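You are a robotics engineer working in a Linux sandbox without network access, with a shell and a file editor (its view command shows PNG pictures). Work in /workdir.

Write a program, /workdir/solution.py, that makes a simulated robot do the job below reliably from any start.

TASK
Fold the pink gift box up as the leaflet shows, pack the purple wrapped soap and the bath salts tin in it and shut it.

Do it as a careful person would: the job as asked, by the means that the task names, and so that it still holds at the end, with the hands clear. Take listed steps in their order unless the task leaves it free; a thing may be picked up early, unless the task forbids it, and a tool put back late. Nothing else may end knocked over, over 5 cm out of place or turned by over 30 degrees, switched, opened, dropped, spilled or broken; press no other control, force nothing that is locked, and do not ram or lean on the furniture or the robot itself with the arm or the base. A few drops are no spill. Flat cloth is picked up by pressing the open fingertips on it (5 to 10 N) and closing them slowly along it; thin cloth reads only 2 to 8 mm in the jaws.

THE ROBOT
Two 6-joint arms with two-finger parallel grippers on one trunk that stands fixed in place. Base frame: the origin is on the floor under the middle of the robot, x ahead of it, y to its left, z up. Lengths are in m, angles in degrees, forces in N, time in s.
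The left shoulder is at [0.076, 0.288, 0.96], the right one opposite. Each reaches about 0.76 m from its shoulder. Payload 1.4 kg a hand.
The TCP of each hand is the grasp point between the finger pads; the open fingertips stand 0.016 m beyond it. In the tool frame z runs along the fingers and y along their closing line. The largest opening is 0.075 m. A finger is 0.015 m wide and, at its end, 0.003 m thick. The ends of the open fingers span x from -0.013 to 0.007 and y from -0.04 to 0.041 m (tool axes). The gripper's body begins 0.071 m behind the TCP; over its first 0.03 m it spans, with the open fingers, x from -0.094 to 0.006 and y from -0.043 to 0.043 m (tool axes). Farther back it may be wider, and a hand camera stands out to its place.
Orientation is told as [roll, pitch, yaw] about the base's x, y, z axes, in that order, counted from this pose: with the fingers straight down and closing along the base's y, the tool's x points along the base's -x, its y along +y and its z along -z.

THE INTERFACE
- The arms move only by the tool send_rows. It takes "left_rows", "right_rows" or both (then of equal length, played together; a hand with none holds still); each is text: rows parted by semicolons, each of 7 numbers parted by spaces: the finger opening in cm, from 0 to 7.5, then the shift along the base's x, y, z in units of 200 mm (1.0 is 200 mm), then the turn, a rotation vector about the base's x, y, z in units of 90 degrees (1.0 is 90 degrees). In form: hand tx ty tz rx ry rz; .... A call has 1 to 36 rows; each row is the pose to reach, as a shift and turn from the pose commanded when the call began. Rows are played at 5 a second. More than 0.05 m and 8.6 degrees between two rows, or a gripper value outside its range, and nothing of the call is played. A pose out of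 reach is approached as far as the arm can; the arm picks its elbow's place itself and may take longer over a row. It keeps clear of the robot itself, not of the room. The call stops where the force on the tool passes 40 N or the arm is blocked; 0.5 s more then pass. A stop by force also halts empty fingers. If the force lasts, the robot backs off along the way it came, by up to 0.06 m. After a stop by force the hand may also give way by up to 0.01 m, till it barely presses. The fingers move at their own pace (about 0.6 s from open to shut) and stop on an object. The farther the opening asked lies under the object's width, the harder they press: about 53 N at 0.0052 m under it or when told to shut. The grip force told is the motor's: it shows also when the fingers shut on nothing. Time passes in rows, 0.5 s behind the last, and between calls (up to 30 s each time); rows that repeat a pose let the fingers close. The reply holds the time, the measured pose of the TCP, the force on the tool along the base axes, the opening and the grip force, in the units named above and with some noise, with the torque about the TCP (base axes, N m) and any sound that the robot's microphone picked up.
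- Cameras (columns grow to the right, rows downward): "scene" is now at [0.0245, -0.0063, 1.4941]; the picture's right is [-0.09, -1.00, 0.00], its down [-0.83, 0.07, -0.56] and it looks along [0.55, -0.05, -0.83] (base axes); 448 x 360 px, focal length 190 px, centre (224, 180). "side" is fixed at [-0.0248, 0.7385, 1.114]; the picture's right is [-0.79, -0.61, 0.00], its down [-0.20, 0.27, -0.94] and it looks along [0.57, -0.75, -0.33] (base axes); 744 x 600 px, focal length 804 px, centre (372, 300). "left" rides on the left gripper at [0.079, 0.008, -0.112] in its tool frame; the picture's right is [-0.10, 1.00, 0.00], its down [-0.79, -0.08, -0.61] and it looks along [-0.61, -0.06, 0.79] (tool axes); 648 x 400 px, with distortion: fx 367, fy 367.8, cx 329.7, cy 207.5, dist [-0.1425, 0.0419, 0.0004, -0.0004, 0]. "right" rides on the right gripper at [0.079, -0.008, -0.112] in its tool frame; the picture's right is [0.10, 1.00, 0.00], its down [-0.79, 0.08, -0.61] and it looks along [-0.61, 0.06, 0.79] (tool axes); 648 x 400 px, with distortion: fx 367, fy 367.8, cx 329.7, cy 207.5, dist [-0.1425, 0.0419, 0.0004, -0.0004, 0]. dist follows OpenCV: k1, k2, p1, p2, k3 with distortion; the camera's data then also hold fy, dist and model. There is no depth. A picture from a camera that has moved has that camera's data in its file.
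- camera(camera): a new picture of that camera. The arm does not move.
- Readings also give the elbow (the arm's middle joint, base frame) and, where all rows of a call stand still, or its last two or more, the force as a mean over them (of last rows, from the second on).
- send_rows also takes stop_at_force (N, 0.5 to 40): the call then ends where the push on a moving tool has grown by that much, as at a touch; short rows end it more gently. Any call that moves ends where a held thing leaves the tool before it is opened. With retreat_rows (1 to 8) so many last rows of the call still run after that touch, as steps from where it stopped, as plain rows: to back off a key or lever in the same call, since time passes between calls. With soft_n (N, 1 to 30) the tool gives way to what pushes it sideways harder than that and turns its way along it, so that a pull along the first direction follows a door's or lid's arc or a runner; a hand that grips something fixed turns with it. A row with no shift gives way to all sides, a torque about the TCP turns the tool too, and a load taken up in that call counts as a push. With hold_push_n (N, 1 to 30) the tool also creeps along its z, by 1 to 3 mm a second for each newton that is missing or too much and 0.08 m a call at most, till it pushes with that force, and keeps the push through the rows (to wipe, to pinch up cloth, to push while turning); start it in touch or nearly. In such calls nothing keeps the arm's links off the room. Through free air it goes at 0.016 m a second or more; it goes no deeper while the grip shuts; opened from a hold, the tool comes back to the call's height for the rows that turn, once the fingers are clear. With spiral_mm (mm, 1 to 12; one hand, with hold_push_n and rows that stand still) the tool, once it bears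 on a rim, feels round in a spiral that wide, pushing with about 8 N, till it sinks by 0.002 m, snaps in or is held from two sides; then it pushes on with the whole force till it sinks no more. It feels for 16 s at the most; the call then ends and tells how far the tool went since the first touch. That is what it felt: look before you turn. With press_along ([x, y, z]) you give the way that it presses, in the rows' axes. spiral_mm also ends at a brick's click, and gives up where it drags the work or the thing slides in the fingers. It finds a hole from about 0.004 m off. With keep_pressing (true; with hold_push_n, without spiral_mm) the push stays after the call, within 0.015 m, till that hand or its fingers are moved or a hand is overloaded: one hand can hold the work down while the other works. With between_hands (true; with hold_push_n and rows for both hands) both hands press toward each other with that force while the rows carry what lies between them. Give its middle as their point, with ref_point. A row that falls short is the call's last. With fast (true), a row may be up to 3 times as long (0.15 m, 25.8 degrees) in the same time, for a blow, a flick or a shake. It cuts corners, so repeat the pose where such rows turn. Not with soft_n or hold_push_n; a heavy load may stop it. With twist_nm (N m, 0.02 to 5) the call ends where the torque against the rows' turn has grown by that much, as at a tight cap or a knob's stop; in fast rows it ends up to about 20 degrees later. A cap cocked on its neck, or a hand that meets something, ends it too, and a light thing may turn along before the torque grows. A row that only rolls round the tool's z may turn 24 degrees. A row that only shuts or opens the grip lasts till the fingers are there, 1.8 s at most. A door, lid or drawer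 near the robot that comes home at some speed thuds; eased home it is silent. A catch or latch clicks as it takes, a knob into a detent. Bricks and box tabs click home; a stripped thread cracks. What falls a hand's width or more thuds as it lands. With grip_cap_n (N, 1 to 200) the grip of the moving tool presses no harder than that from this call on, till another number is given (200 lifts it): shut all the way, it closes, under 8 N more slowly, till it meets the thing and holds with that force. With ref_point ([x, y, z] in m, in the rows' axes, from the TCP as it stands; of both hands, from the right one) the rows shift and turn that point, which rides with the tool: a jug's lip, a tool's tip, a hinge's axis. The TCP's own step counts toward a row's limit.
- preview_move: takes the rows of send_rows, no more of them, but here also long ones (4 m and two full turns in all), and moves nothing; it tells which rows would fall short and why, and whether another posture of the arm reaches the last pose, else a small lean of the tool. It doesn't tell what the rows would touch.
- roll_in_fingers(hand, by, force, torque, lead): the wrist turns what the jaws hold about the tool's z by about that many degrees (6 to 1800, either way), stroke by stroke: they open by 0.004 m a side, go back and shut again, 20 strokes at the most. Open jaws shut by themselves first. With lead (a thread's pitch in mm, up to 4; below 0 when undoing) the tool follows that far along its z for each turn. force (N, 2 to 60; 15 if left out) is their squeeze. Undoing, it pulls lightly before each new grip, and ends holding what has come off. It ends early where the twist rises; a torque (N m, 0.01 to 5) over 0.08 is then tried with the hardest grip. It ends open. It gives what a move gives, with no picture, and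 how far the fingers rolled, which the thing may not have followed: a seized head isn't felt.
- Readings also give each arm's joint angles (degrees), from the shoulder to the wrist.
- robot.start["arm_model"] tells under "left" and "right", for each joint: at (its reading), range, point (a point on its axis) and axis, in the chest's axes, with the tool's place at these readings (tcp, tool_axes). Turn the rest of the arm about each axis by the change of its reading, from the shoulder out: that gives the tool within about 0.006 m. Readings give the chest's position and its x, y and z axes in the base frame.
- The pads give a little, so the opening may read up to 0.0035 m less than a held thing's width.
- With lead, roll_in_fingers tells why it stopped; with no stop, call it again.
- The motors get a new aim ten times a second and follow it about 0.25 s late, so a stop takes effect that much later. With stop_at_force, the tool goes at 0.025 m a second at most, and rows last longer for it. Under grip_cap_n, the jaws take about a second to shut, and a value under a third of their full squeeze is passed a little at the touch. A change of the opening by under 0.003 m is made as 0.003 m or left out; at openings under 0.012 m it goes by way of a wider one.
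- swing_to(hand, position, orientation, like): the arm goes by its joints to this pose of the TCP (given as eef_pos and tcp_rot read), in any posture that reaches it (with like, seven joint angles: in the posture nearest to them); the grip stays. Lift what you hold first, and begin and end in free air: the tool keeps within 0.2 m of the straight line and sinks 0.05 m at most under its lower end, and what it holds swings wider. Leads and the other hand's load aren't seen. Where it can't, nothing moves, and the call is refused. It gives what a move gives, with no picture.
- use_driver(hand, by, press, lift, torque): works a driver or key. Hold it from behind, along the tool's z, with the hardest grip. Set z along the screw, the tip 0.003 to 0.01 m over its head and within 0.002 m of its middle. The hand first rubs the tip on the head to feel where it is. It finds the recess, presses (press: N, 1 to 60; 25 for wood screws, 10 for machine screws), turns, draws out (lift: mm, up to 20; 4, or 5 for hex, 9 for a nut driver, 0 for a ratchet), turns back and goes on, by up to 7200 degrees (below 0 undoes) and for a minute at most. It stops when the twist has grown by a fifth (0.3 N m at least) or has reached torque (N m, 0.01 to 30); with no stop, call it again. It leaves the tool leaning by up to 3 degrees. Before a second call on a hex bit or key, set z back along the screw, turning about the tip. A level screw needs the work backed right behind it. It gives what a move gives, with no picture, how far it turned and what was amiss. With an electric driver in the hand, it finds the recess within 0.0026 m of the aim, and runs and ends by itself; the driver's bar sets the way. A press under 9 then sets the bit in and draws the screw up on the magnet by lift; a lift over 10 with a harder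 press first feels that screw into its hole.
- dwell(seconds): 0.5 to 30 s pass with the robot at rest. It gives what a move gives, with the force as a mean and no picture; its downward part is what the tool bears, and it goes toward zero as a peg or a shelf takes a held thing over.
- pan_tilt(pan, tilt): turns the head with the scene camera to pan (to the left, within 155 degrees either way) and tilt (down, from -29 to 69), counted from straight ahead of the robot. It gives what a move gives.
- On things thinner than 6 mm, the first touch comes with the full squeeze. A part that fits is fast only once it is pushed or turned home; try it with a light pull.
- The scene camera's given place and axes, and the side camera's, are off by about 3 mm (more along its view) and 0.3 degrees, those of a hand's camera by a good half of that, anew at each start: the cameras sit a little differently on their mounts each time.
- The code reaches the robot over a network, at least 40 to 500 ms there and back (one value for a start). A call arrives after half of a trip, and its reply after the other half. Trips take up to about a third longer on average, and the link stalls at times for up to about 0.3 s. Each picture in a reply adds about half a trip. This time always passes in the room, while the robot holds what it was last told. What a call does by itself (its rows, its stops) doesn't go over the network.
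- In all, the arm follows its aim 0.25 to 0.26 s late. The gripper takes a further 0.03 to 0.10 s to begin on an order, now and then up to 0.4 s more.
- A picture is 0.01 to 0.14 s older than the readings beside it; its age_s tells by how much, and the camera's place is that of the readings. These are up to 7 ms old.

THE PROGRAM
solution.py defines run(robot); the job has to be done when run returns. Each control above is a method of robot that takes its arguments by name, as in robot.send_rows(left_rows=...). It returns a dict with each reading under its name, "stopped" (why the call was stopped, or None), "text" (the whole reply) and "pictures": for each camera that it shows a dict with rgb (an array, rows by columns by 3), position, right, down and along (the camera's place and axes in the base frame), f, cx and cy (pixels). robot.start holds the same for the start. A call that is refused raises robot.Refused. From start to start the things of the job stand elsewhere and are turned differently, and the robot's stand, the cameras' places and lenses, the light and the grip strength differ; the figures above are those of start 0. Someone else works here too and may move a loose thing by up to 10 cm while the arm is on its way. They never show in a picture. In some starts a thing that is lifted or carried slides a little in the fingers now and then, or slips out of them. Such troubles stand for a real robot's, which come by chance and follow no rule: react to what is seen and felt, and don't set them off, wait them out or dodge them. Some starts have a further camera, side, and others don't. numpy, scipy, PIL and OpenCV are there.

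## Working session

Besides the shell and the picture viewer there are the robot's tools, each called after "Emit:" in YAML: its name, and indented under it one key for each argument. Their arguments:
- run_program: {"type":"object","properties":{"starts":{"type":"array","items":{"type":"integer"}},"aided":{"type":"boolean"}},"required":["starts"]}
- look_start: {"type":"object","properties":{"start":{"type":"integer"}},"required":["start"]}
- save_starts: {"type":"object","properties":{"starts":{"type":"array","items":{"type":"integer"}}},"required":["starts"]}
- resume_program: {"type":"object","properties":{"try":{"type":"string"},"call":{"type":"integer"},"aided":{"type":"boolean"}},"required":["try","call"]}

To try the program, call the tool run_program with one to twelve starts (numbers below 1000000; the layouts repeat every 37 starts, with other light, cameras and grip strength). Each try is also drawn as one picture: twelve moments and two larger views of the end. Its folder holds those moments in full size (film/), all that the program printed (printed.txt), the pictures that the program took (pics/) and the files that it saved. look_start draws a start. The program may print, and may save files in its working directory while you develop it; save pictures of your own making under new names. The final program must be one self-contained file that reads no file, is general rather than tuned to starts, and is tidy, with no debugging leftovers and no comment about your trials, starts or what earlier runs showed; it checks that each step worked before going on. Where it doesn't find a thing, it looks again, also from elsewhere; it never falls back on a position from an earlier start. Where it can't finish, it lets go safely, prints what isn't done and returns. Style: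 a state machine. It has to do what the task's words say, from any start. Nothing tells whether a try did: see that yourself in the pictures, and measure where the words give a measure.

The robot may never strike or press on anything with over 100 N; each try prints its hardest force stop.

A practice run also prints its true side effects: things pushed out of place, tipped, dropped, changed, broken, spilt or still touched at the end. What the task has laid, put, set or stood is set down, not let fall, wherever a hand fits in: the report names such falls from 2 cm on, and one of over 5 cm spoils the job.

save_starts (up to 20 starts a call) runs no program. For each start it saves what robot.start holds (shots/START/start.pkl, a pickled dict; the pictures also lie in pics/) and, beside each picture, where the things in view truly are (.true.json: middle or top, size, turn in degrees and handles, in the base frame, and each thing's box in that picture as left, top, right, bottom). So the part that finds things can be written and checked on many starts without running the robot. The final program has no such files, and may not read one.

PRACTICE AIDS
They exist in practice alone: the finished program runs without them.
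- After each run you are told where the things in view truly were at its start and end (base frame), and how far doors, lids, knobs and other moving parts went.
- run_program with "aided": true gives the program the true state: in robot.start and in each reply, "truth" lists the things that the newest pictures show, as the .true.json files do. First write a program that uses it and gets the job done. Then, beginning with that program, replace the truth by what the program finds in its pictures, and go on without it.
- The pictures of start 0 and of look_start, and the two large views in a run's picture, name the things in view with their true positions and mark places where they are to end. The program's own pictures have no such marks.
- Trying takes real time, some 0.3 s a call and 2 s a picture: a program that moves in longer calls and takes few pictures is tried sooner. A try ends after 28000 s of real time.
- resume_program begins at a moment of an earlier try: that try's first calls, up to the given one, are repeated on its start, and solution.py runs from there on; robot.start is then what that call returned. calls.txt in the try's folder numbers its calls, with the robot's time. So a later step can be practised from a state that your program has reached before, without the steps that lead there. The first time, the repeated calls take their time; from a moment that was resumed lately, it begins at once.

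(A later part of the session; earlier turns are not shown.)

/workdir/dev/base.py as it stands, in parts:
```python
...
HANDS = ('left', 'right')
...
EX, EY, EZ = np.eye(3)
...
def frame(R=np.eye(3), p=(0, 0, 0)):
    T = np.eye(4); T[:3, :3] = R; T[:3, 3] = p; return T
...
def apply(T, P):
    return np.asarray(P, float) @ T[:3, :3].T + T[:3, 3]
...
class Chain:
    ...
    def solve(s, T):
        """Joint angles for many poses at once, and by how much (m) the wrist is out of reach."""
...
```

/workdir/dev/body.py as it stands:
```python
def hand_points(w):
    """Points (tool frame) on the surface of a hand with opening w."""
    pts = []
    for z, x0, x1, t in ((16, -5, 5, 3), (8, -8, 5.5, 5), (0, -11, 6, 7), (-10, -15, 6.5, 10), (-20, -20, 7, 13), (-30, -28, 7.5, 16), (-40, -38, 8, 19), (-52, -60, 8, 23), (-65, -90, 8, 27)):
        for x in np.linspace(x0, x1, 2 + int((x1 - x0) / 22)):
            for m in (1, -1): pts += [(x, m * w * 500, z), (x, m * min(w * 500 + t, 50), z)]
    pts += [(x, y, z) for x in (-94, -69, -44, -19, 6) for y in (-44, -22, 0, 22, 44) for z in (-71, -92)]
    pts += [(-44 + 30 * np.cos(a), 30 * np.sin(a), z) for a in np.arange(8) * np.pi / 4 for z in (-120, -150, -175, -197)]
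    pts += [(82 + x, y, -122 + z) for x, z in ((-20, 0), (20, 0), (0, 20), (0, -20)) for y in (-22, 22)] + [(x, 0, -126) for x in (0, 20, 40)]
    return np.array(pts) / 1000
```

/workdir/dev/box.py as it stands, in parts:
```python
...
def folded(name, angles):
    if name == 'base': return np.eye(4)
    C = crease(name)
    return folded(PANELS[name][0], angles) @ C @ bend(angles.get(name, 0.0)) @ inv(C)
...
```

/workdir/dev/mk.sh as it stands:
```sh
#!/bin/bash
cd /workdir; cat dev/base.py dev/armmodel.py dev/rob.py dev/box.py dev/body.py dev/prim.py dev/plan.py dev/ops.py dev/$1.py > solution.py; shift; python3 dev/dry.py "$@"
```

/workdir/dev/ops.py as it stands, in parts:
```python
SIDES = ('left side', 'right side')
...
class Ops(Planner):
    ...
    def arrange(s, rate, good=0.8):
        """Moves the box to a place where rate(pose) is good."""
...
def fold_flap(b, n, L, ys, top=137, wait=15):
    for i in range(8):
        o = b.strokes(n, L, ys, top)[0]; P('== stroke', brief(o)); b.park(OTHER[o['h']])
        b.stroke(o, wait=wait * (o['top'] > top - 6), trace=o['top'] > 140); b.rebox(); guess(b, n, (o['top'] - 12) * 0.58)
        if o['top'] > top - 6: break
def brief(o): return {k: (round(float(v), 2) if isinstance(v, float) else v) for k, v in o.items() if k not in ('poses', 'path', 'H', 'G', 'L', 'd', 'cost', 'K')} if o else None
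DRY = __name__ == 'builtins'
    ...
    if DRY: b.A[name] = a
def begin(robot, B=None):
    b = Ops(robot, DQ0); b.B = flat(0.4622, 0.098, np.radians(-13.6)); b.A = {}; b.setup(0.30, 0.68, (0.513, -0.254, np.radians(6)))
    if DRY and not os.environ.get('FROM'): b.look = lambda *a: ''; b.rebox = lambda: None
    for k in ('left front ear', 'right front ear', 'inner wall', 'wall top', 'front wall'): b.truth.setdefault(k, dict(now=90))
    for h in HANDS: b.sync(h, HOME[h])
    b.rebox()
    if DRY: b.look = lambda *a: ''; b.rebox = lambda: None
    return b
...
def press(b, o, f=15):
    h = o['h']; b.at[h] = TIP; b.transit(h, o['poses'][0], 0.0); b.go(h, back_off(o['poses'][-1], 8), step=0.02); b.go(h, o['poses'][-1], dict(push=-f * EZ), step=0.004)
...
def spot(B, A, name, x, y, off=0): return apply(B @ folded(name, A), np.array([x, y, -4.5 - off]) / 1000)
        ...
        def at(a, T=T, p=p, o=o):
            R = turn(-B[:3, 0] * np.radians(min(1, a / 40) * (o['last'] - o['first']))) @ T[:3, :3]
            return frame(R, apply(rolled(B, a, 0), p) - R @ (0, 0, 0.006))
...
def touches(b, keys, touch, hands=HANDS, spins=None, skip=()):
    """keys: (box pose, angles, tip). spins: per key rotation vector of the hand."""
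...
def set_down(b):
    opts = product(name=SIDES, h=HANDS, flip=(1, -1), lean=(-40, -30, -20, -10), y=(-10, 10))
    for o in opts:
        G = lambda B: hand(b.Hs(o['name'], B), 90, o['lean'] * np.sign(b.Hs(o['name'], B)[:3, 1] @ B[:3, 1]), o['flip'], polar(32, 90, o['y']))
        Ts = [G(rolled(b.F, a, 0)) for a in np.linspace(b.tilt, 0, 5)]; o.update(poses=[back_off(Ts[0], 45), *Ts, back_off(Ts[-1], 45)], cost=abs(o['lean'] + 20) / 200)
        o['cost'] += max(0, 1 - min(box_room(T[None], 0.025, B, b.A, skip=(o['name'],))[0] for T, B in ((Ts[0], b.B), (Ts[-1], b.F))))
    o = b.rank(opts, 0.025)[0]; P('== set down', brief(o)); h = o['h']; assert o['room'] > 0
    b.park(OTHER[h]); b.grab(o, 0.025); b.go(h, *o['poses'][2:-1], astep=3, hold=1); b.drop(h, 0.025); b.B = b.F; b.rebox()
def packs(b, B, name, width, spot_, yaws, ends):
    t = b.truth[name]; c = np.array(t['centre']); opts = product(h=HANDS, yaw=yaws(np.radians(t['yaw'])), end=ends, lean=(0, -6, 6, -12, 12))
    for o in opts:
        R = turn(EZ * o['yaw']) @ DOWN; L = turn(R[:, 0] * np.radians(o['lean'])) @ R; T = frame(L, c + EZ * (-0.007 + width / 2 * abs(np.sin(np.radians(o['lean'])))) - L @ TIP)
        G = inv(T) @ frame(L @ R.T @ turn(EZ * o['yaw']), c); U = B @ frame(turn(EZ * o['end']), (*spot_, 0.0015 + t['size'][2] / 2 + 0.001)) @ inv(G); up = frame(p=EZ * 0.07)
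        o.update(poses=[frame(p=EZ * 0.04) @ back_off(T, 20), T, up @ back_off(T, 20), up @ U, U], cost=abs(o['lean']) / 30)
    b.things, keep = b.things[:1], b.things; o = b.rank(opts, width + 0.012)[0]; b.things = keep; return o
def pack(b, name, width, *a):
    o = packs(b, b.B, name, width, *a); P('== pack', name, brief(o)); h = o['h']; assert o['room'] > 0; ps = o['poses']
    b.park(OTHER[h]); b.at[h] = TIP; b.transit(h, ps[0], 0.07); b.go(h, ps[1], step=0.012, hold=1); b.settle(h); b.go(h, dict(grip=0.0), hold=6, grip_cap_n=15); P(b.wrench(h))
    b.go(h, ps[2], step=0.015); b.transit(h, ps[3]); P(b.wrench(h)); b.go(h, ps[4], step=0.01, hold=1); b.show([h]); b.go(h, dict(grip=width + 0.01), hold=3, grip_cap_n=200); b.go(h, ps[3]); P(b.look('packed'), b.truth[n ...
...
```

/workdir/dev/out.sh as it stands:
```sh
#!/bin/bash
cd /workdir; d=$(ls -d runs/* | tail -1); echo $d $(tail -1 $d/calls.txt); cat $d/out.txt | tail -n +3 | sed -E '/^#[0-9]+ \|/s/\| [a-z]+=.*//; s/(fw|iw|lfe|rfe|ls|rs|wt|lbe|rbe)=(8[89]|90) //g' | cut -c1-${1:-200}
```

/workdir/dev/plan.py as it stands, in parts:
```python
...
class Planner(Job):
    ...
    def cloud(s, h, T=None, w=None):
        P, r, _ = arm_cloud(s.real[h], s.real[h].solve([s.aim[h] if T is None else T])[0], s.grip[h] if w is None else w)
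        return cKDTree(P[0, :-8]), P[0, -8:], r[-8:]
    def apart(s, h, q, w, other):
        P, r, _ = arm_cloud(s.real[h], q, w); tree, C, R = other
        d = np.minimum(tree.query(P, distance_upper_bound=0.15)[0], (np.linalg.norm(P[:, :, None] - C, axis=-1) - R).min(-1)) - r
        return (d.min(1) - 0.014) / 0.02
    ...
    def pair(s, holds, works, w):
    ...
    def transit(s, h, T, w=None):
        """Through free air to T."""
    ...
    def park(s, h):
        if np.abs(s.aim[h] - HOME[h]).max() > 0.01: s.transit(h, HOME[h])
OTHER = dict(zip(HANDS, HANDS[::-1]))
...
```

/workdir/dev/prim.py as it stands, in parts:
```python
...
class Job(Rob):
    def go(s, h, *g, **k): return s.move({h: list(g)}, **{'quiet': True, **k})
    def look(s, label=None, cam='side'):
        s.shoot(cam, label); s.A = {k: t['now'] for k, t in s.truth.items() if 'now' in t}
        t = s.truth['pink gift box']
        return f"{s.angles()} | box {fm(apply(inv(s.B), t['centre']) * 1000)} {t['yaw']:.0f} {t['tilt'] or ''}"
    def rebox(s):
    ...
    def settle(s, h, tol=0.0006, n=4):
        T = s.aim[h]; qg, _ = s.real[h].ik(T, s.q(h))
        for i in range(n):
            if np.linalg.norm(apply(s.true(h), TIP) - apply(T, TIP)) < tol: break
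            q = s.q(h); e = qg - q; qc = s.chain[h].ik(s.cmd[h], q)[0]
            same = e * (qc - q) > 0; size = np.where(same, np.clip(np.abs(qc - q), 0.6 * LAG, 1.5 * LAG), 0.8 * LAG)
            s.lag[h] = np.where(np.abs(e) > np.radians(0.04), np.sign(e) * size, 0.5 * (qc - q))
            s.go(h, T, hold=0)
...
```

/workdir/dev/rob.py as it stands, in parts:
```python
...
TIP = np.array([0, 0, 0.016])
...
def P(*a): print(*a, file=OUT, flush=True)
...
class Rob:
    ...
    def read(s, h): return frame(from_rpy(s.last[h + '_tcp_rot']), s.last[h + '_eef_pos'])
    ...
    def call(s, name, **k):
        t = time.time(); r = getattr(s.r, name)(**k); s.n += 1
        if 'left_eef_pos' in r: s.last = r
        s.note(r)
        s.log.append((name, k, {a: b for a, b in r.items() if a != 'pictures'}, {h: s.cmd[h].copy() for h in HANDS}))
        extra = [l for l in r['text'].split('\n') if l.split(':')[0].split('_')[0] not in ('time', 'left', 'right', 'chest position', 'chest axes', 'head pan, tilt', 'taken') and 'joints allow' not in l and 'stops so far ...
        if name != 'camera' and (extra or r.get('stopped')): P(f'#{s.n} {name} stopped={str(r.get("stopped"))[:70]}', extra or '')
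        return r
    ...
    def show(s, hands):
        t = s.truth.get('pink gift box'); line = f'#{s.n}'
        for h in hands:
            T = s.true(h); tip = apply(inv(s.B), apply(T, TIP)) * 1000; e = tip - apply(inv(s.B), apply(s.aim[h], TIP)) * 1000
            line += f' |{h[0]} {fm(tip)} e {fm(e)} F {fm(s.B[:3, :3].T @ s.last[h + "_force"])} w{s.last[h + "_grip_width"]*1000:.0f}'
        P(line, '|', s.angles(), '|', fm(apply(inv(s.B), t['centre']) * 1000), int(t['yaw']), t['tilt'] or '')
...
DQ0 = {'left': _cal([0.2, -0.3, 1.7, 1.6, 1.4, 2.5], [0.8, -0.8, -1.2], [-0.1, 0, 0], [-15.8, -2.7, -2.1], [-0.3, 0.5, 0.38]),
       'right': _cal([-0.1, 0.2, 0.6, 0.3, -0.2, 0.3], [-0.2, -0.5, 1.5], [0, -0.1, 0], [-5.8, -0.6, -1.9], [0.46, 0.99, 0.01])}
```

```bash
cd /workdir; tail -2 runs/045_start0/calls.txt; python3 -c "
import pickle
for r in ('045','050','051'):
    l=pickle.load(open(f'runs/{r}_start0/log.pkl','rb')); print(r,len(l))"; cat dev/e34.py dev/e37.py dev/e38.py; grep -n "stroke" runs/045_start0/out.txt runs/051_start0/out.txt | cut -c1-220; grep -A8 "stroke" runs/051_start0/out.txt | cut -c1-200 | head -30
```

```text
577 1053.5 s camera
578 1053.7 s camera
045 94
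050 40
051 78
def work(robot):
    b = begin(robot)
    for n, top in (('left lid wing', 168), ('right lid wing', 160)): fold_flap(b, n, 43.4, (-15, 0, 15), top)
    b.call('dwell', seconds=30); b.rebox()
def work(robot):
    b = begin(robot)
    b.arrange(lambda B: roll_plan(b, B)[0], 1.4); sc, a, o = roll_plan(b, b.B); P('==', sc, brief(a), brief(o)); g, h = a['h'], o['h']
    b.park(h); press(b, a, 15); b.at[h] = TIP
    b.transit(h, o['poses'][0], 0.0); aa = np.linspace(0, 90, 7)
    for T, al in zip(o['poses'][1:], aa):
        b.go(h, dict(T=T, push=rolled(b.B, al, 0)[:3, 1] * (3 + 5 * al / 90)), hold=1, step=0.01); b.show([h]); P(al, b.look(str(al)), b.wrench(h))
    b.call('dwell', seconds=15); P('held', b.look('held'))
    b.go(h, *[dict(T=T, push=0 * EZ) for T in o['poses'][-2:3:-1]], step=0.01); P(b.look('back'))
    b.go(h, frame(p=-rolled(b.B, 45, 0)[:3, 1] * 0.03) @ b.aim[h]); unpress(b, a); P('free', b.look('free')); b.call('dwell', seconds=5); P(b.look('later'), b.truth['pink gift box'])
def work(robot):
    b = begin(robot)
    fold_flap(b, 'lid flap', 42.4, (-20, 0, 20), 108)
    set_down(b)
    if DRY: b.A['back wall'] = 42
    items = [('purple wrapped soap', 0.052, (-0.028, 0.005), lambda a: (a, a + np.pi), (np.pi / 2, -np.pi / 2)), ('bath salts tin', 0.056, (0.036, 0.005), lambda a: np.arange(12) * np.pi / 6, (0, np.pi))]
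    b.arrange(lambda B: min(packs(b, B, *i)['score'] for i in items), 0.6)
    for i in items: pack(b, *i)
    b.park('left'); b.park('right'); b.rebox(); b.look('end')
runs/045_start0/out.txt:4:== stroke {'h': 'left', 'flip': 1, 'tau': 0, 'y': 0, 'lean': 35, 'a0': 30.6, 'top': 95.6, 'room': 2.11, 'score': -1.79}
runs/045_start0/out.txt:10:== stroke {'h': 'left', 'flip': 1, 'tau': 0, 'y': 0, 'lean': 35, 'a0': 54.2, 'top': 163.05, 'room': 1.39, 'score': 0.87}
runs/045_start0/out.txt:19:== stroke {'h': 'left', 'flip': -1, 'tau': 0, 'y': 0, 'lean': 42, 'a0': 22.2, 'top': 95.2, 'room': 2.11, 'score': -1.54}
runs/045_start0/out.txt:26:== stroke {'h': 'left', 'flip': -1, 'tau': 0, 'y': 0, 'lean': 35, 'a0': 34.1, 'top': 150.32, 'room': 1.78, 'score': 0.7}
runs/045_start0/out.txt:37:== stroke {'h': 'left', 'flip': -1, 'tau': 0, 'y': 0, 'lean': 35, 'a0': 50.6, 'top': 160.0, 'room': 1.17, 'score': 1.06}
runs/051_start0/out.txt:4:== stroke {'h': 'left', 'flip': -1, 'tau': 15, 'y': 0, 'lean': 35, 'a0': 31.3, 'top': 95.3, 'room': 2.77, 'score': 0.48}
runs/051_start0/out.txt:10:== stroke {'h': 'left', 'flip': -1, 'tau': 15, 'y': 0, 'lean': 35, 'a0': 48.8, 'top': 108.0, 'room': 2.8, 'score': 0.99}
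== stroke {'h': 'left', 'flip': -1, 'tau': 15, 'y': 0, 'lean': 35, 'a0': 31.3, 'top': 95.3, 'room': 2.77, 'score': 0.48}
down [-29.3   0.9   0.4] [45.3  0.9 -1.6]
squeeze [-26.2   1.2   0.3] [35.2  1.3 -1.6] 5.6
lift [95.3 28.6 44.9] [-27.3   0.6   0.5] [ 5.2  0.8 18. ] 0.037 0.0 bw=39 fw=90 iw=96 lbe=85 lfe=90 llw=96 ls=89 lid=4 lf=97 rbe=85 rfe=90 rlw=88 rs=89 wt=83 | box 0,-2,7 12 43
free bw=39 fw=90 iw=96 lbe=85 lfe=90 llw=96 ls=89 lid=4 lf=49 rbe=85 rfe=90 rlw=88 rs=89 wt=83 | box 0,1,-11 12 32
box [ 0.457   0.0499 12.1141] bw=39 fw=90 iw=96 lbe=85 lfe=90 llw=96 ls=89 lid=4 lf=49 rbe=85 rfe=90 rlw=88 rs=89 wt=83
== stroke {'h': 'left', 'flip': -1, 'tau': 15, 'y': 0, 'lean': 35, 'a0': 48.8, 'top': 108.0, 'room': 2.8, 'score': 0.99}
down [-38.3  -2.    0.6] [35.2 -2.  -1.5]
squeeze [-38.1  -1.8   0.5] [30.2 -2.  -1.5] 3.4
lift [108.   28.   43.1] [-40.1  -2.3   0.5] [-2.7 -1.9 20.1] 0.0422 0.0 bw=38 fw=90 iw=96 lbe=85 lfe=90 llw=96 ls=89 lid=3 lf=105 rbe=85 rfe=90 rlw=88 rs=89 wt=83 | box 0,-1,10 12 42
free bw=38 fw=90 iw=96 lbe=85 lfe=90 llw=96 ls=89 lid=4 lf=62 rbe=84 rfe=90 rlw=88 rs=89 wt=83 | box 0,2,-18 12 22
box [ 0.4573  0.0498 12.2722] bw=36 fw=90 iw=96 lbe=85 lfe=90 llw=96 ls=89 lid=4 lf=62 rbe=84 rfe=90 rlw=88 rs=89 wt=83
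== set down {'name': 'left side', 'h': 'right', 'flip': -1, 'lean': -20, 'y': 10, 'room': 1.5, 'score': 1.07}
box [ 0.424   0.161  18.6473] bw=36 fw=90 iw=96 lbe=85 lfe=90 llw=96 ls=89 lid=5 lf=53 rbe=84 rfe=90 rlw=88 rs=89 wt=83
== arrange 1.07 [0.41 0.  ] -11.0 {'name': 'right side', 'h': 'left', 'flip': -1, 'tau': 20, 'y': 0, 'room': 2.38, 'score': 0.99}
```

```bash
cd /workdir; cat > dev/e40.py <<'EOF'
def work(robot):
    b = begin(robot)
    fold_flap(b, 'lid flap', 42.4, (-20, 0, 20), 168)
    b.call('dwell', seconds=30); b.rebox()
    f0 = b.A['lid flap'] if not DRY else 95; B = b.B; S = lambda f: {'lid flap': f}
    key = lambda f, off=0: (B, S(f), spot(B, S(f), 'lid flap', 0, 255.6 + 30, off))
    aa = np.linspace(f0, 176, 7)
    ws = touches(b, [key(f0, 15)] + [key(a) for a in aa], ('lid flap', 'lid')); o = ws[0]; P('==', brief(o)); h = o['h']
    p = apply(B, (0, 0.15, 0.0015)); hs = touches(b, [(B, {}, p + EZ * 0.07), (B, {}, p)], ('lid',), hands=[OTHER[h]])
    sc, a, o = b.pair(hs, ws, 0.0); P('==', sc, brief(a), brief(o))
    b.park(h); press(b, a, 15); b.at[h] = TIP; b.transit(h, o['poses'][0], 0.0)
    for T, f in zip(o['poses'][1:], aa):
        b.go(h, dict(T=T, push=(B @ folded('lid flap', S(f)))[:3, 2] * 0.0036 * (f - f0) / 0.03), hold=1, step=0.01); b.show([h]); P(f, b.look(str(f)))
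    b.call('dwell', seconds=30); P('held', b.look('held'))
    b.go(h, *[dict(T=T, push=0 * EZ) for T in o['poses'][-2::-1]], step=0.01); P('back', b.look('back'))
    for i in range(3): b.call('dwell', seconds=30); P('later', b.look())
EOF
FROM=045_start0:94 dev/mk.sh e40
```

```text
== stroke {'h': 'left', 'flip': -1, 'tau': 0, 'y': 0, 'lean': 35, 'a0': 31.3, 'top': 95.3, 'room': 0.92, 'score': -1.94}
== stroke {'h': 'left', 'flip': -1, 'tau': 15, 'y': 20, 'lean': 42, 'a0': 48.31, 'top': 163.01, 'room': 1.18, 'score': 0.62}
== {'h': 'left', 'lean': np.int64(0), 'room': 1.03, 'score': 1.05}
== 1.9371280008116645 {'h': 'right', 'lean': np.int64(40), 'room': 1.13, 'score': 0.92} {'h': 'left', 'lean': np.int64(14), 'room': 1.22, 'score': 1.01}
rows 244
```

Emit:
resume_program:
  try: "045_start0"
  call: 578
  aided: true

```text
start 0: the program ran to its end; ended at 1304 s after 69 calls; force stops 0; side effects: wj gift lid is still touched; picture: runs/055_start0/film.png
truly, at the start (base frame, m): pink gift box middle [0.462, 0.098, 0.721], turned -14.0 degrees; purple wrapped soap middle [0.556, -0.25, 0.734], turned -80.0 degrees; pink gift box inside top [0.463, 0.1, 0.723], turned -14.0 degrees; bath salts tin middle [0.47, -0.258, 0.734], turned -84.0 degrees; pink gift box left side middle [0.358, 0.124, 0.721], turned to -0.0 degrees (shut 90.0, open 0.0); pink gift box left front ear middle [0.335, 0.029, 0.721], turned to -0.0 degrees (shut 90.0, open 0.0); pink gift box front wall middle [0.439, 0.004, 0.721], turned to -0.0 degrees (shut 90.0, open 0.0); pink gift box left back ear middle [0.381, 0.218, 0.721], turned to 0.0 degrees (shut 90.0, open 0.0); pink gift box wall top middle [0.432, -0.024, 0.721], turned to -0.0 degrees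 (shut 90.0, open 0.0); pink gift box inner wall middle [0.426, -0.052, 0.721], turned to -0.0 degrees (shut 90.0, open 0.0); pink gift box back wall middle [0.485, 0.193, 0.721], turned to -0.0 degrees (shut 90.0, open 0.0); pink gift box right side middle [0.566, 0.073, 0.721], turned to -0.0 degrees (shut 90.0, open 0.0); pink gift box right front ear middle [0.543, -0.021, 0.721], turned to -0.0 degrees (shut 90.0, open 0.0); pink gift box left lid wing middle [0.414, 0.308, 0.721], turned to 0.0 degrees (shut 90.0, open 0.0); pink gift box lid middle [0.507, 0.282, 0.721], turned to 0.0 degrees (shut 90.0, open 0.0); pink gift box right back ear middle [0.589, 0.167, 0.721], turned to 0.0 degrees (shut 90.0, open 0.0)
truly, at the end (base frame, m): pink gift box middle [0.414, 0.096, 0.722], turned 12.0 degrees; purple wrapped soap middle [0.556, -0.25, 0.734], turned -80.0 degrees; pink gift box inside top [0.413, 0.098, 0.723], turned 12.0 degrees; bath salts tin middle [0.47, -0.258, 0.734], turned -84.0 degrees; pink gift box lid flap middle [0.363, 0.342, 0.742], turned to 103.6 degrees (shut 90.0, open 0.0); pink gift box back wall middle [0.394, 0.192, 0.721], turned to -0.0 degrees (shut 90.0, open 0.0); pink gift box lid middle [0.376, 0.282, 0.721], turned to 0.0 degrees (shut 90.0, open 0.0); pink gift box left back ear middle [0.346, 0.157, 0.747], turned to 80.2 degrees (shut 90.0, open 0.0); pink gift box right back ear middle [0.452, 0.183, 0.747], turned to 71.3 degrees (shut 90.0, open 0.0); pink gift box left lid wing middle [0.301, 0.27, 0.741], turned to 95.6 degrees (shut 90.0, open 0.0); pink gift box right lid wing middle [0.451, 0.3, 0.741], turned to 88.5 degrees (shut 90.0, open 0.0); pink gift box left side middle [0.333, 0.08, 0.747],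 turned to 89.2 degrees (shut 90.0, open 0.0); pink gift box right side middle [0.494, 0.113, 0.747], turned to 89.2 degrees (shut 90.0, open 0.0); pink gift box inner wall middle [0.427, 0.033, 0.747], turned to 88.9 degrees (shut 90.0, open 0.0); pink gift box wall top middle [0.427, 0.029, 0.773], turned to 90.3 degrees (shut 90.0, open 0.0); pink gift box front wall middle [0.428, 0.026, 0.747], turned to 89.4 degrees (shut 90.0, open 0.0)
truly, parts that move: pink gift box left side turns from 90 (shut) to 0 (open) degrees: -0 at the start, -0 to 89.2 on the way, 89.2 at the end; pink gift box left front ear turns from 90 (shut) to 0 (open) degrees: -0 at the start, -0 to -0 on the way, -0 at the end; pink gift box front wall turns from 90 (shut) to 0 (open) degrees: -0 at the start, -0 to 89.4 on the way, 89.4 at the end; pink gift box left back ear turns from 90 (shut) to 0 (open) degrees: 0 at the start, 0 to 80.2 on the way, 80.2 at the end; pink gift box wall top turns from 90 (shut) to 0 (open) degrees: -0 at the start, -0 to 90.3 on the way, 90.3 at the end; pink gift box inner wall turns from 90 (shut) to 0 (open) degrees: -0 at the start, -0 to 88.9 on the way, 88.9 at the end; pink gift box back wall turns from 90 (shut) to 0 (open) degrees: -0 at the start, -0.1 to -0 on the way, -0 at the end; pink gift box right side turns from 90 (shut) to 0 (open) degrees: -0 at the start, -0 to 89.2 on the way, 89.2 at the end
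```

```bash
cd /workdir; dev/out.sh 170
```

```text
runs/055_start0 647 1304.1 s camera
box [ 0.4147  0.0898 11.674 ] lbe=80 llw=96 lf=31 rbe=71 rlw=89 wt=90
== stroke {'h': 'left', 'flip': -1, 'tau': 0, 'y': 0, 'lean': 35, 'a0': 31.3, 'top': 95.3, 'room': 0.92, 'score': -1.94}
down [-30.4  -2.7  -0.4] [43.8 -2.4 -2.5]
squeeze [-26.1  -2.5  -0.1] [34.5 -2.2 -2.3] 5.2
lift [95.3 28.6 44.9] [-27.1  -2.8   0.1] [ 4.2 -2.4 17.1] 0.0356 0.0 lbe=80 llw=96 lf=103 rbe=71 rlw=88 | box 0,3,0 12 
free lbe=80 llw=96 lf=52 rbe=71 rlw=88 | box 0,3,0 12 
box [ 0.4138  0.0928 11.6691] lbe=80 llw=96 lf=52 rbe=71 rlw=88 wt=90
== stroke {'h': 'left', 'flip': -1, 'tau': 15, 'y': 0, 'lean': 35, 'a0': 51.9, 'top': 163.16, 'room': 1.33, 'score': 0.72}
down [-39.6   2.    0.8] [34.   1.6 -1.2]
squeeze [-38.8   2.4   0.6] [29.2  1.9 -1. ] 2.4
lift [80.9  7.  54. ] [-37.8   1.9   1.2] [15.8  2.1  8.2] 0.0541 0.0 lbe=80 llw=96 lf=78 rbe=71 rlw=88 | box 0,3,0 12 
lift [110.   29.9  43.9] [-40.2   1.7   1. ] [-3.2  1.5 22.1] 0.0426 0.1 lbe=80 llw=96 lf=110 rbe=71 rlw=88 | box 0,3,0 12 
lift [139.   35.   28.3] [-39.6   1.3   0.7] [-15.4   1.1  17.9] 0.0297 0.0 lbe=80 llw=96 lf=130 rbe=71 rlw=88 | box 0,3,0 12 
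lift [163.2  35.   15.3] [-37.7   1.1   0.8] [-25.9   1.    9.2] 0.0145 0.1 lbe=80 llw=96 lf=159 rbe=71 rlw=88 | box 0,3,0 12 
free lbe=80 llw=96 lf=95 rbe=71 rlw=88 | box 0,3,0 12 
box [ 0.4132  0.0958 11.7327] lbe=80 llw=96 lf=95 rbe=71 rlw=88 wt=90
box [ 0.4132  0.0958 11.7327] lbe=80 llw=96 lf=95 rbe=71 rlw=88 wt=90
== {'h': 'left', 'lean': np.int64(0), 'room': 1.04, 'score': 1.05}
== 1.9374763075976775 {'h': 'right', 'lean': np.int64(40), 'room': 1.13, 'score': 0.92} {'h': 'left', 'lean': np.int64(14), 'room': 1.22, 'score': 1.01}
#44 send_rows stopped=stopped in row 8 (right hand): the arm was blocked (hand on something  
#46 |l 0,257,26 e 0,-1,-4 F 0,1,1 w0 
95.1 lbe=80 llw=96 lf=96 rbe=71 rlw=88 | box 1,1,0 12 
#48 |l -1,248,25 e -1,-2,-5 F 0,2,1 w0 
108.58333333333333 lbe=80 llw=96 lf=114 rbe=71 rlw=88 | box 1,1,0 12 
#50 |l -2,241,22 e -2,-3,-6 F 0,2,2 w0 
122.06666666666666 lbe=80 llw=96 lf=130 rbe=71 rlw=88 | box 1,1,-1 12 
#52 |l -2,232,16 e -2,-5,-8 F 2,2,2 w0 
135.55 lbe=80 llw=96 lf=149 rbe=71 rlw=88 | box 1,1,0 12 
#54 |l -3,229,10 e -3,-3,-9 F 1,2,3 w0 
149.03333333333333 lbe=80 llw=96 lf=163 rbe=71 rlw=88 | box 1,1,0 12 
#56 |l -2,228,6 e -2,-1,-8 F 0,4,10 w0 
162.51666666666665 lbe=80 llw=96 lf=172 rbe=71 rlw=88 | box 1,1,0 12 
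#58 |l -2,229,4 e -2,3,-2 F 1,3,16 w0 
176.0 lbe=80 llw=96 lf=172 rbe=71 rlw=88 | box 1,1,0 12 
held lbe=80 llw=96 lf=172 rbe=71 rlw=88 | box 1,0,0 12 
back lbe=80 llw=96 lf=104 rbe=71 rlw=88 | box 1,0,0 12 
later lbe=80 llw=96 lf=104 rbe=71 rlw=88 | box 1,0,0 12 
later lbe=80 llw=96 lf=104 rbe=71 rlw=88 | box 1,0,0 12 
later lbe=80 llw=96 lf=104 rbe=71 rlw=88 | box 1,0,0 12 
```

```bash
cd /workdir; cat >> dev/ops.py <<'EOF'
def shut_plan(b, B):
    w0, l0, f0 = (b.A[k] for k in ('back wall', 'lid', 'lid flap')); S = lambda w, l, f=f0: {'back wall': w, 'lid': l, 'lid flap': f}
    corner = lambda A, d: apply(B @ folded('lid', A), (0, 0.2556, -0.0015)) + B[:3, :3] @ [0, d, -0.015]
    on = lambda A, y: (B, A, spot(B, A, 'lid', 0, 122.7 + y)); A0, A1 = S(w0, l0), S((w0 + 72) / 2, (l0 + 18) / 2)
    lid = [(B, A0, corner(A0, 0.035)), (B, A0, corner(A0, 0.006)), (B, A1, corner(A1, 0.006)), on(S(72, 18), 110), on(S(86, 22), 70), on(S(91, 30), 40), on(S(91, 47), 40), on(S(91, 63), 40), on(S(90, 72), 50), on(S(90, 80), 70), on(S(90, 90), 100)]
    p = lambda y, z: apply(B, (0, y / 1000, z / 1000)); A2 = S(90, 90)
    ws = touches(b, [(B, A0, p(-100, 60)), (B, A2, p(-77, 36))], ('lid flap', 'front wall', 'wall top'))
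    best = (-9, None, None)
    for h in HANDS:
        hs = touches(b, lid, ('lid', 'lid flap'), hands=[h]); r = b.pair(hs, [o for o in ws if o['h'] != h][::3], 0.0)
        if r[0] > best[0]: best = r
    return best
def shut(b):
    b.arrange(lambda B: shut_plan(b, B)[0], 1.0); sc, a, o = shut_plan(b, b.B); P('==', sc, brief(a), brief(o)); g, h = a['h'], o['h']; L, F = a['poses'], o['poses']
    b.at[h] = b.at[g] = TIP; B = b.B; Y = B[:3, 1]
    def note(s): b.show([g, h]); P(s, b.look(s))
    b.transit(h, F[0], 0.0); b.go(h, F[1], step=0.01); b.transit(g, L[0], 0.0); b.go(g, L[1], step=0.01)
    for i, push in ((2, -Y), (3, -2 * Y), (4, -2.5 * Y), (5, -2.5 * Y - 2 * EZ), (6, -2.5 * Y - 3 * EZ), (7, -2 * Y - 4 * EZ), (8, -2 * Y - 4 * EZ), (9, -2 * Y - 4 * EZ), (10, -2 * Y - 6 * EZ)):
        b.go(g, dict(T=L[i], push=push), step=0.008, hold=1); note(f'L{i}')
    b.go(g, dict(push=-12 * EZ), hold=2); note('press'); b.call('dwell', seconds=20)
    b.go(g, dict(push=0 * EZ), frame(p=EZ * 0.06) @ b.aim[g], step=0.01); note('free'); b.go(h, F[0]); b.park(g); b.park(h); b.call('dwell', seconds=30); note('end')
EOF
cat > dev/e41.py <<'EOF'
def work(robot):
    b = begin(robot)
    fold_flap(b, 'lid flap', 42.4, (-20, 0, 20), 168)
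    set_down(b)
    if DRY: b.A['back wall'] = 36
    for k in SIDES: b.A.setdefault(k, 89)
    shut(b)
EOF
FROM=050_start0:40 dev/mk.sh e41
```

```text
== stroke {'h': 'left', 'flip': -1, 'tau': 15, 'y': 0, 'lean': 35, 'a0': 31.3, 'top': 95.3, 'room': 2.77, 'score': -1.92}
== stroke {'h': 'left', 'flip': -1, 'tau': 15, 'y': 0, 'lean': 35, 'a0': 48.31, 'top': 158.03, 'room': 1.31, 'score': 0.52}
== stroke {'h': 'left', 'flip': -1, 'tau': 15, 'y': 0, 'lean': 28, 'a0': 84.7, 'top': 168.0, 'room': 1.92, 'score': 0.9}
== set down {'name': 'left side', 'h': 'left', 'flip': 1, 'lean': -10, 'y': -10, 'room': 1.88, 'score': 1.04}
== 1.8456397863807315 {'h': 'left', 'lean': np.int64(28), 'room': 1.26, 'score': 0.97} {'h': 'right', 'lean': np.int64(52), 'room': 1.0, 'score': 0.88}
rows 440
```

Emit:
resume_program:
  try: "050_start0"
  call: 618
  aided: true

```text
start 0: the program ran to its end; ended at 1335 s after 97 calls; force stops 0; side effects: none; picture: runs/056_start0/film.png
truly, at the start (base frame, m): pink gift box middle [0.462, 0.098, 0.721], turned -14.0 degrees; purple wrapped soap middle [0.556, -0.25, 0.734], turned -80.0 degrees; pink gift box inside top [0.463, 0.1, 0.723], turned -14.0 degrees; bath salts tin middle [0.47, -0.258, 0.734], turned -84.0 degrees; pink gift box left side middle [0.358, 0.124, 0.721], turned to -0.0 degrees (shut 90.0, open 0.0); pink gift box left front ear middle [0.335, 0.029, 0.721], turned to -0.0 degrees (shut 90.0, open 0.0); pink gift box front wall middle [0.439, 0.004, 0.721], turned to -0.0 degrees (shut 90.0, open 0.0); pink gift box left back ear middle [0.381, 0.218, 0.721], turned to 0.0 degrees (shut 90.0, open 0.0); pink gift box wall top middle [0.432, -0.024, 0.721], turned to -0.0 degrees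 (shut 90.0, open 0.0); pink gift box inner wall middle [0.426, -0.052, 0.721], turned to -0.0 degrees (shut 90.0, open 0.0); pink gift box back wall middle [0.485, 0.193, 0.721], turned to -0.0 degrees (shut 90.0, open 0.0); pink gift box right side middle [0.566, 0.073, 0.721], turned to -0.0 degrees (shut 90.0, open 0.0); pink gift box right front ear middle [0.543, -0.021, 0.721], turned to -0.0 degrees (shut 90.0, open 0.0); pink gift box left lid wing middle [0.414, 0.308, 0.721], turned to 0.0 degrees (shut 90.0, open 0.0); pink gift box lid middle [0.507, 0.282, 0.721], turned to 0.0 degrees (shut 90.0, open 0.0); pink gift box right back ear middle [0.589, 0.167, 0.721], turned to 0.0 degrees (shut 90.0, open 0.0)
truly, at the end (base frame, m): pink gift box middle [0.414, 0.129, 0.721], turned 16.0 degrees; purple wrapped soap middle [0.556, -0.25, 0.734], turned -80.0 degrees; pink gift box inside top [0.414, 0.131, 0.723], turned 16.0 degrees; bath salts tin middle [0.47, -0.258, 0.734], turned -84.0 degrees; pink gift box lid flap middle [0.366, 0.294, 0.877], turned to 87.4 degrees (shut 90.0, open 0.0); pink gift box lid middle [0.372, 0.271, 0.81], turned to 9.1 degrees (shut 90.0, open 0.0); pink gift box left lid wing middle [0.304, 0.237, 0.824], turned to 95.6 degrees (shut 90.0, open 0.0); pink gift box right lid wing middle [0.451, 0.28, 0.824], turned to 88.4 degrees (shut 90.0, open 0.0); pink gift box back wall middle [0.389, 0.215, 0.739], turned to 44.0 degrees (shut 90.0, open 0.0); pink gift box left back ear middle [0.343, 0.181, 0.748], turned to 86.0 degrees (shut 90.0, open 0.0); pink gift box right back ear middle [0.446, 0.212, 0.748], turned to 85.4 degrees (shut 90.0, open 0.0); black soap tray middle [0.513, -0.254, 0.724], turned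 -84.0 degrees; pink gift box left side middle [0.335, 0.106, 0.747], turned to 88.8 degrees (shut 90.0, open 0.0); pink gift box right side middle [0.493, 0.152, 0.747], turned to 88.8 degrees (shut 90.0, open 0.0); pink gift box wall top middle [0.433, 0.063, 0.773], turned to 82.7 degrees (shut 90.0, open 0.0); pink gift box inner wall middle [0.432, 0.067, 0.748], turned to 96.4 degrees (shut 90.0, open 0.0)
truly, parts that move: pink gift box left side turns from 90 (shut) to 0 (open) degrees: -0 at the start, -0 to 88.8 on the way, 88.8 at the end; pink gift box left front ear turns from 90 (shut) to 0 (open) degrees: -0 at the start, -0 to -0 on the way, -0 at the end; pink gift box front wall turns from 90 (shut) to 0 (open) degrees: -0 at the start, -0 to 90.5 on the way, 89.5 at the end; pink gift box left back ear turns from 90 (shut) to 0 (open) degrees: 0 at the start, 0 to 109.2 on the way, 86 at the end; pink gift box wall top turns from 90 (shut) to 0 (open) degrees: -0 at the start, -0 to 82.7 on the way, 82.7 at the end; pink gift box inner wall turns from 90 (shut) to 0 (open) degrees: -0 at the start, -0 to 96.4 on the way, 96.4 at the end; pink gift box back wall turns from 90 (shut) to 0 (open) degrees: -0 at the start, -0 to 91.2 on the way, 44 at the end; pink gift box right side turns from 90 (shut) to 0 (open) degrees: -0 at the start, -0 to 88.8 on the way, 88.8 at the end
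```

```bash
cd /workdir; dev/out.sh 170 | grep -v "^down\|^squeeze\|^lift"
```

```text
runs/056_start0 715 1334.8 s camera
box [ 0.4569  0.0497 12.0878] bw=40 iw=96 lbe=85 llw=96 lid=4 lf=31 rbe=85 rlw=88 wt=83
== stroke {'h': 'left', 'flip': -1, 'tau': 15, 'y': 0, 'lean': 35, 'a0': 31.3, 'top': 95.3, 'room': 2.77, 'score': -1.92}
free bw=39 iw=96 lbe=85 llw=96 lid=4 lf=48 rbe=85 rlw=88 wt=83 | box 0,1,-4 12 37
box [ 0.457   0.0499 12.0995] bw=38 iw=96 lbe=85 llw=96 lid=4 lf=48 rbe=85 rlw=88 wt=83
== stroke {'h': 'left', 'flip': -1, 'tau': 15, 'y': 0, 'lean': 35, 'a0': 48.4, 'top': 158.03, 'room': 1.31, 'score': 0.52}
free bw=36 iw=96 lbe=85 llw=96 lid=4 lf=78 rbe=84 rlw=88 wt=83 | box -1,4,-25 12 17
box [ 0.4571  0.0492 12.2193] bw=36 iw=96 lbe=85 llw=96 lid=4 lf=78 rbe=84 rlw=88 wt=83
== stroke {'h': 'left', 'flip': -1, 'tau': 15, 'y': 0, 'lean': 35, 'a0': 78.4, 'top': 168.0, 'room': 1.88, 'score': 0.94}
free bw=33 iw=96 lbe=85 llw=96 lid=4 lf=99 rbe=84 rlw=88 wt=83 | box 0,0,-6 12 13
box [ 0.4573  0.0494 12.3466] bw=33 iw=96 lbe=85 llw=96 lid=4 lf=99 rbe=84 rlw=88 wt=83
== set down {'name': 'left side', 'h': 'right', 'flip': -1, 'lean': -20, 'y': 10, 'room': 1.44, 'score': 1.07}
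box [ 0.4166  0.1635 15.1299] bw=36 iw=96 lbe=85 llw=96 lid=5 lf=81 rbe=84 rlw=88 wt=83
== 1.8854716342054114 {'h': 'left', 'lean': np.int64(14), 'room': 1.08, 'score': 1.01} {'h': 'right', 'lean': np.int64(52), 'room': 1.03, 'score': 0.88}
#70 |l -2,161,147 e -2,-3,1 F 0,1,-2 w0 |r -1,-77,35 e -1,0,-1 F -3,0,2 w0 
L2 bw=53 iw=96 lbe=86 llw=96 lid=9 lf=81 rbe=86 rlw=88 wt=83 | box -1,-3,0 15 
#72 |l 1,86,162 e 1,-6,3 F 0,1,-2 w0 |r 0,-77,35 e 0,0,-1 F -3,-2,1 w0 
L3 bw=76 iw=96 llw=96 lid=13 lf=81 rlw=88 wt=83 | box 0,-4,1 15 1
#74 |l 1,51,122 e 1,-7,3 F 0,2,2 w0 |r 0,-77,35 e 0,0,-1 F -2,-1,1 w0 
L4 bw=89 iw=96 llw=96 lid=13 lf=81 rlw=88 wt=83 | box -3,0,10 18 8
#76 |l -4,56,84 e -4,2,-4 F 0,2,2 w0 |r 1,-78,34 e 1,-1,-2 F -2,-3,1 w0 
L5 bw=90 iw=96 llw=96 lid=23 lf=81 rlw=88 wt=83 | box -4,-6,-1 19 
#78 |l -7,54,73 e -7,10,-8 F -1,4,3 w0 |r 4,-82,33 e 4,-5,-3 F -3,-2,1 w0 
L6 bw=90 iw=96 llw=96 lid=26 lf=81 rlw=88 wt=83 | box -2,-10,-1 19 
#80 |l -11,56,60 e -11,20,-13 F 0,6,3 w0 |r 7,-86,32 e 7,-9,-4 F -2,-4,2 w0 
L7 bw=90 iw=96 llw=96 lid=20 lf=81 rlw=88 wt=83 | box -2,-16,-1 19 
#82 |l -11,51,56 e -11,26,-15 F -1,8,2 w0 |r 10,-91,31 e 10,-14,-5 F -2,-5,2 w0 
L8 bw=90 iw=96 llw=96 lid=17 lf=81 rlw=88 wt=83 | box 0,-21,-1 20 
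#84 |l -10,42,52 e -10,39,-15 F -2,12,6 w0 |r 15,-99,30 e 15,-22,-6 F -1,-8,3 w0 
L9 bw=91 iw=96 lbe=91 llw=96 lid=14 lf=81 rbe=91 rlw=88 wt=83 | box 3,-30,-1 22 
#86 |l -12,31,49 e -12,59,-7 F -2,18,19 w0 |r 21,-107,28 e 21,-30,-8 F -1,-10,2 w0 
L10 bw=91 iw=96 lbe=102 llw=96 lid=13 lf=86 rbe=102 rlw=88 wt=83 | box 5,-39,-1 25 
#88 |l -12,32,48 e -12,60,-8 F -1,14,24 w0 |r 21,-107,28 e 21,-30,-8 F -1,-9,2 w0 
press bw=91 iw=96 lbe=109 llw=96 lid=13 lf=87 rbe=109 rlw=88 wt=83 | box 5,-40,-1 25 
#91 |l -11,1,108 e -11,30,-8 F -2,7,3 w0 |r 24,-111,24 e 24,-34,-12 F 0,-7,1 w0 
free bw=91 iw=96 lbe=108 llw=96 lid=12 lf=87 rbe=108 rlw=88 wt=83 | box 2,-40,31 29 26
#96 |l -46,280,211 e -1,1,-2 F -1,0,0 w0 |r -267,-533,213 e -3,0,0 F 1,0,0 w0 
end bw=44 iw=96 lbe=86 llw=96 lid=9 lf=87 rbe=85 rlw=88 wt=83 | box -11,-33,-1 16 
```

```bash
cd /workdir; ls runs/056_start0/film runs/056_start0/*.jpg | tr '\n' ' '; python3 - <<'EOF'
import pickle
l=pickle.load(open('runs/056_start0/log.pkl','rb'))
for i,(n,k,r,c) in enumerate(l[40:68],41):
    t={x['name']:x for x in r.get('truth',[])}
    f=t.get('pink gift box lid flap',{}).get('now')
    print(i+618,n,list(k)[:2],r.get('time'),f,r.get('left_eef_pos'),r.get('right_eef_pos'))
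EOF
```

```text
runs/056_start0/my_001_side.jpg runs/056_start0/my_002_side.jpg runs/056_start0/my_003_side.jpg runs/056_start0/my_004_side.jpg runs/056_start0/my_005_side.jpg runs/056_start0/my_006_side.jpg runs/056_start0/my_007_side.jpg runs/056_start0/my_008_side.jpg runs/056_start0/my_009_side.jpg runs/056_start0/my_010_side.jpg runs/056_start0/my_011_side.jpg runs/056_start0/my_012_side.jpg runs/056_start0/my_013_side.jpg runs/056_start0/my_014_side.jpg runs/056_start0/my_015_side.jpg runs/056_start0/my_016_side.jpg runs/056_start0/my_017_side.jpg runs/056_start0/my_018_side.jpg runs/056_start0/my_019_side.jpg runs/056_start0/my_020_side.jpg runs/056_start0/my_021_side.jpg  runs/056_start0/film: 00_1128s.png 01_1131s.png 02_1131s.png 03_1151s.png 04_1175s.png 05_1175s.png 06_1215s.png 07_1215s.png 08_1235s.png 09_1304s.png 10_1304s.png 11_1335s.png 659 send_rows ['left_rows', 'grip_cap_n'] 1184.8 78.3 [0.4054, 0.2776, 0.7374] [0.3032, -0.4234, 0.9471]
660 send_rows ['left_rows'] 1186.8 102.0 [0.4065, 0.2613, 0.746] [0.3031, -0.4234, 0.9471]
661 camera ['camera'] None 102.0 None None
662 send_rows ['left_rows'] 1189.6 129.0 [0.4081, 0.2484, 0.7426] [0.3031, -0.4234, 0.9471]
663 camera ['camera'] None 129.0 None None
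664 send_rows ['left_rows'] 1191.7 145.1 [0.4085, 0.2453, 0.74] [0.3032, -0.4232, 0.9474]
665 camera ['camera'] None 145.1 None None
666 send_rows ['left_rows'] 1193.8 165.4 [0.4093, 0.2403, 0.7353] [0.3032, -0.4232, 0.9474]
667 camera ['camera'] None 165.4 None None
668 dwell ['seconds'] 1209.6 165.4 [0.4093, 0.2403, 0.7353] [0.303, -0.4232, 0.9475]
669 send_rows ['left_rows', 'grip_cap_n'] 1213.3 99.4 [0.4052, 0.2817, 0.7486] [0.3029, -0.4232, 0.9475]
670 send_rows ['left_rows'] 1214.3 99.4 [0.4038, 0.2801, 0.8068] [0.3029, -0.4232, 0.9475]
671 camera ['camera'] None 99.4 None None
672 camera ['camera'] None 99.4 None None
673 camera ['camera'] None 99.4 None None
674 send_rows ['left_rows'] 1219.2 80.6 [0.2987, 0.4256, 0.9513] [0.3029, -0.4232, 0.9476]
675 send_rows ['right_rows'] 1224.8 80.6 [0.2992, 0.4256, 0.9523] [0.3791, 0.0278, 0.8351]
676 send_rows ['right_rows'] 1226.4 80.6 [0.2993, 0.4256, 0.9523] [0.3755, 0.0328, 0.7906]
677 send_rows ['right_rows'] 1227.3 80.6 [0.2993, 0.4256, 0.9524] [0.3752, 0.0309, 0.7893]
678 send_rows ['right_rows'] 1228.9 80.6 [0.2993, 0.4257, 0.9525] [0.3764, 0.0318, 0.7896]
679 send_rows ['right_rows'] 1231.4 80.6 [0.2994, 0.4258, 0.9526] [0.3786, 0.0202, 0.7711]
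680 send_rows ['right_rows'] 1232.8 80.6 [0.2994, 0.4259, 0.9527] [0.3793, 0.02, 0.771]
681 send_rows ['right_rows'] 1234.2 80.6 [0.2995, 0.4259, 0.9528] [0.3831, 0.0021, 0.8175]
682 camera ['camera'] None 80.6 None None
683 camera ['camera'] None 80.6 None None
684 send_rows ['right_rows'] 1240.2 80.6 [0.2996, 0.4262, 0.953] [0.4412, 0.0564, 0.7954]
685 send_rows ['right_rows'] 1241.7 80.6 [0.2996, 0.4262, 0.953] [0.4346, 0.0783, 0.7702]
686 send_rows ['left_rows'] 1245.2 80.6 [0.3444, 0.4163, 0.8374] [0.4347, 0.0785, 0.7705]
```

```bash
cd /workdir; python3 - <<'EOF'
s=open('dev/ops.py').read()
s=s.replace("def begin(robot, B=None):\n    b = Ops(robot, DQ0);","def begin(robot, B=None, up=()):\n    b = Ops(robot, DQ0)\n    for h in up: b.call('send_rows', **{h + '_rows': '; '.join(f'7.4 0 0 {0.1 * i} 0 0 0' for i in range(1, 8))})\n    pass;")
s=s.replace("hold=6, grip_cap_n=15)","hold=6, grip_cap_n=15 if 'soap' in name else 40)")
i=s.index('def shut_plan')
s=s[:i]+'''def shut_plan(b, B):
    w0, l0, f0 = (b.A[k] for k in ('back wall', 'lid', 'lid flap')); S = lambda w, l, f=f0: {'back wall': w, 'lid': l, 'lid flap': f}
    corner = lambda A, d: apply(B @ folded('lid', A), (0, 0.2556, -0.0015)) + B[:3, :3] @ [0, d, -0.015]
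    on = lambda A, y: (B, A, spot(B, A, 'lid', 0, 122.7 + y)); A0, A1 = S(w0, l0), S((w0 + 72) / 2, (l0 + 18) / 2)
    lid = [(B, A0, corner(A0, 0.035)), (B, A0, corner(A0, 0.006)), (B, A1, corner(A1, 0.006))] + [on(S(w, l), 110) for w, l in ((72, 18), (84, 28), (90, 40), (90, 52), (90, 63), (90, 72), (90, 80), (90, 90))]
    p = lambda y, z: apply(B, (0, y / 1000, z / 1000)); A2 = S(90, 90)
    ws = touches(b, [(B, A0, p(-75, 90)), (B, S(90, 70), p(-72, 53))], ('lid flap', 'front wall', 'wall top', 'inner wall'))
    best = (-9, None, None)
    for h in HANDS:
        hs = touches(b, lid, ('lid', 'lid flap'), hands=[h]); mine = [o for o in ws if o['h'] != h]
        for a in hs[:30:3]:
            if a['room'] < 0: continue
            clouds = [b.cloud(h, a['poses'][i], 0.0) for i in (5, 8, 10)]
            for o in mine[:200:4]:
                if a['score'] + o['score'] <= best[0]: break
                room = min(b.apart(o['h'], b.real[o['h']].solve(o['poses'][-1:])[0], 0.0, c).min() for c in clouds[:2]); sc = a['score'] + o['score'] + 2 * min(room - 1, 0)
                if room > 0 and sc > best[0]: best = (sc, a, o)
    return best
def shut(b):
    b.arrange(lambda B: shut_plan(b, B)[0], 1.0); sc, a, o = shut_plan(b, b.B); P('==', sc, brief(a), brief(o)); g, h = a['h'], o['h']; L, F = a['poses'], o['poses']
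    b.at[h] = b.at[g] = TIP; B = b.B; Y = B[:3, 1]
    def note(s): b.show([g, h]); P(s, b.look(s))
    b.transit(h, F[0], 0.0); b.go(h, frame(p=EZ * 0.008) @ F[1], step=0.01); b.settle(h); b.go(h, F[1], dict(push=-10 * EZ), step=0.004); b.transit(g, L[0], 0.0); b.go(g, L[1], step=0.01)
    for i, push in ((2, -0.5 * Y), (3, -Y), (4, -Y), (5, -Y - 0.5 * EZ), (6, -Y - EZ), (7, -Y - EZ), (8, -Y - 1.5 * EZ)):
        b.go(g, dict(T=L[i], push=push), step=0.008, hold=1); note(f'L{i}')
    b.go(h, dict(push=0 * EZ), F[0], step=0.01); b.park(h)
    for i, push in ((9, -Y - 2 * EZ), (10, -Y - 3 * EZ)):
        b.go(g, dict(T=L[i], push=push), step=0.008, hold=1); note(f'L{i}')
    b.go(g, dict(push=-12 * EZ), hold=2); note('press'); b.call('dwell', seconds=20)
    b.go(g, dict(push=0 * EZ), frame(p=EZ * 0.06) @ b.aim[g], step=0.01); note('free'); b.park(g); b.call('dwell', seconds=30); note('end')
ITEMS = [('purple wrapped soap', 0.052, (-0.028, 0.005), lambda a: (a, a + np.pi), (np.pi / 2, -np.pi / 2)), ('bath salts tin', 0.056, (0.036, 0.005), lambda a: np.arange(12) * np.pi / 6, (0, np.pi))]
'''
open('dev/ops.py','w').write(s)
EOF
cat > dev/e42.py <<'EOF'
def work(robot):
    b = begin(robot, up=['left']); b.call('dwell', seconds=5); b.rebox()
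    if b.tilt: set_down(b)
    if DRY: b.A['back wall'] = 36
    for k in SIDES: b.A.setdefault(k, 89)
    b.arrange(lambda B: min(packs(b, B, *i)['score'] for i in ITEMS), 0.6)
    for i in ITEMS: pack(b, *i)
    b.park('left'); b.park('right'); b.rebox()
    shut(b)
EOF
FROM=056_start0:55 dev/mk.sh e42
```

```text
== set down {'name': 'left side', 'h': 'right', 'flip': -1, 'lean': -20, 'y': 10, 'room': 1.44, 'score': 1.07}
== arrange 0.72 [0.41 0.  ] -3.0 {'name': 'right side', 'h': 'left', 'flip': -1, 'tau': 20, 'y': 0, 'room': 2.57, 'score': 1.0}
== pack purple wrapped soap {'h': 'right', 'yaw': 1.75, 'end': 1.57, 'lean': 0, 'room': 1.82, 'score': 1.09}
== pack bath salts tin {'h': 'right', 'yaw': 0.0, 'end': 0, 'lean': 0, 'room': 0.68, 'score': 0.72}
== 1.9499918171523494 {'h': 'left', 'lean': np.int64(28), 'room': 1.38, 'score': 0.98} {'h': 'right', 'lean': np.int64(28), 'room': 1.35, 'score': 0.97}
rows 521
```

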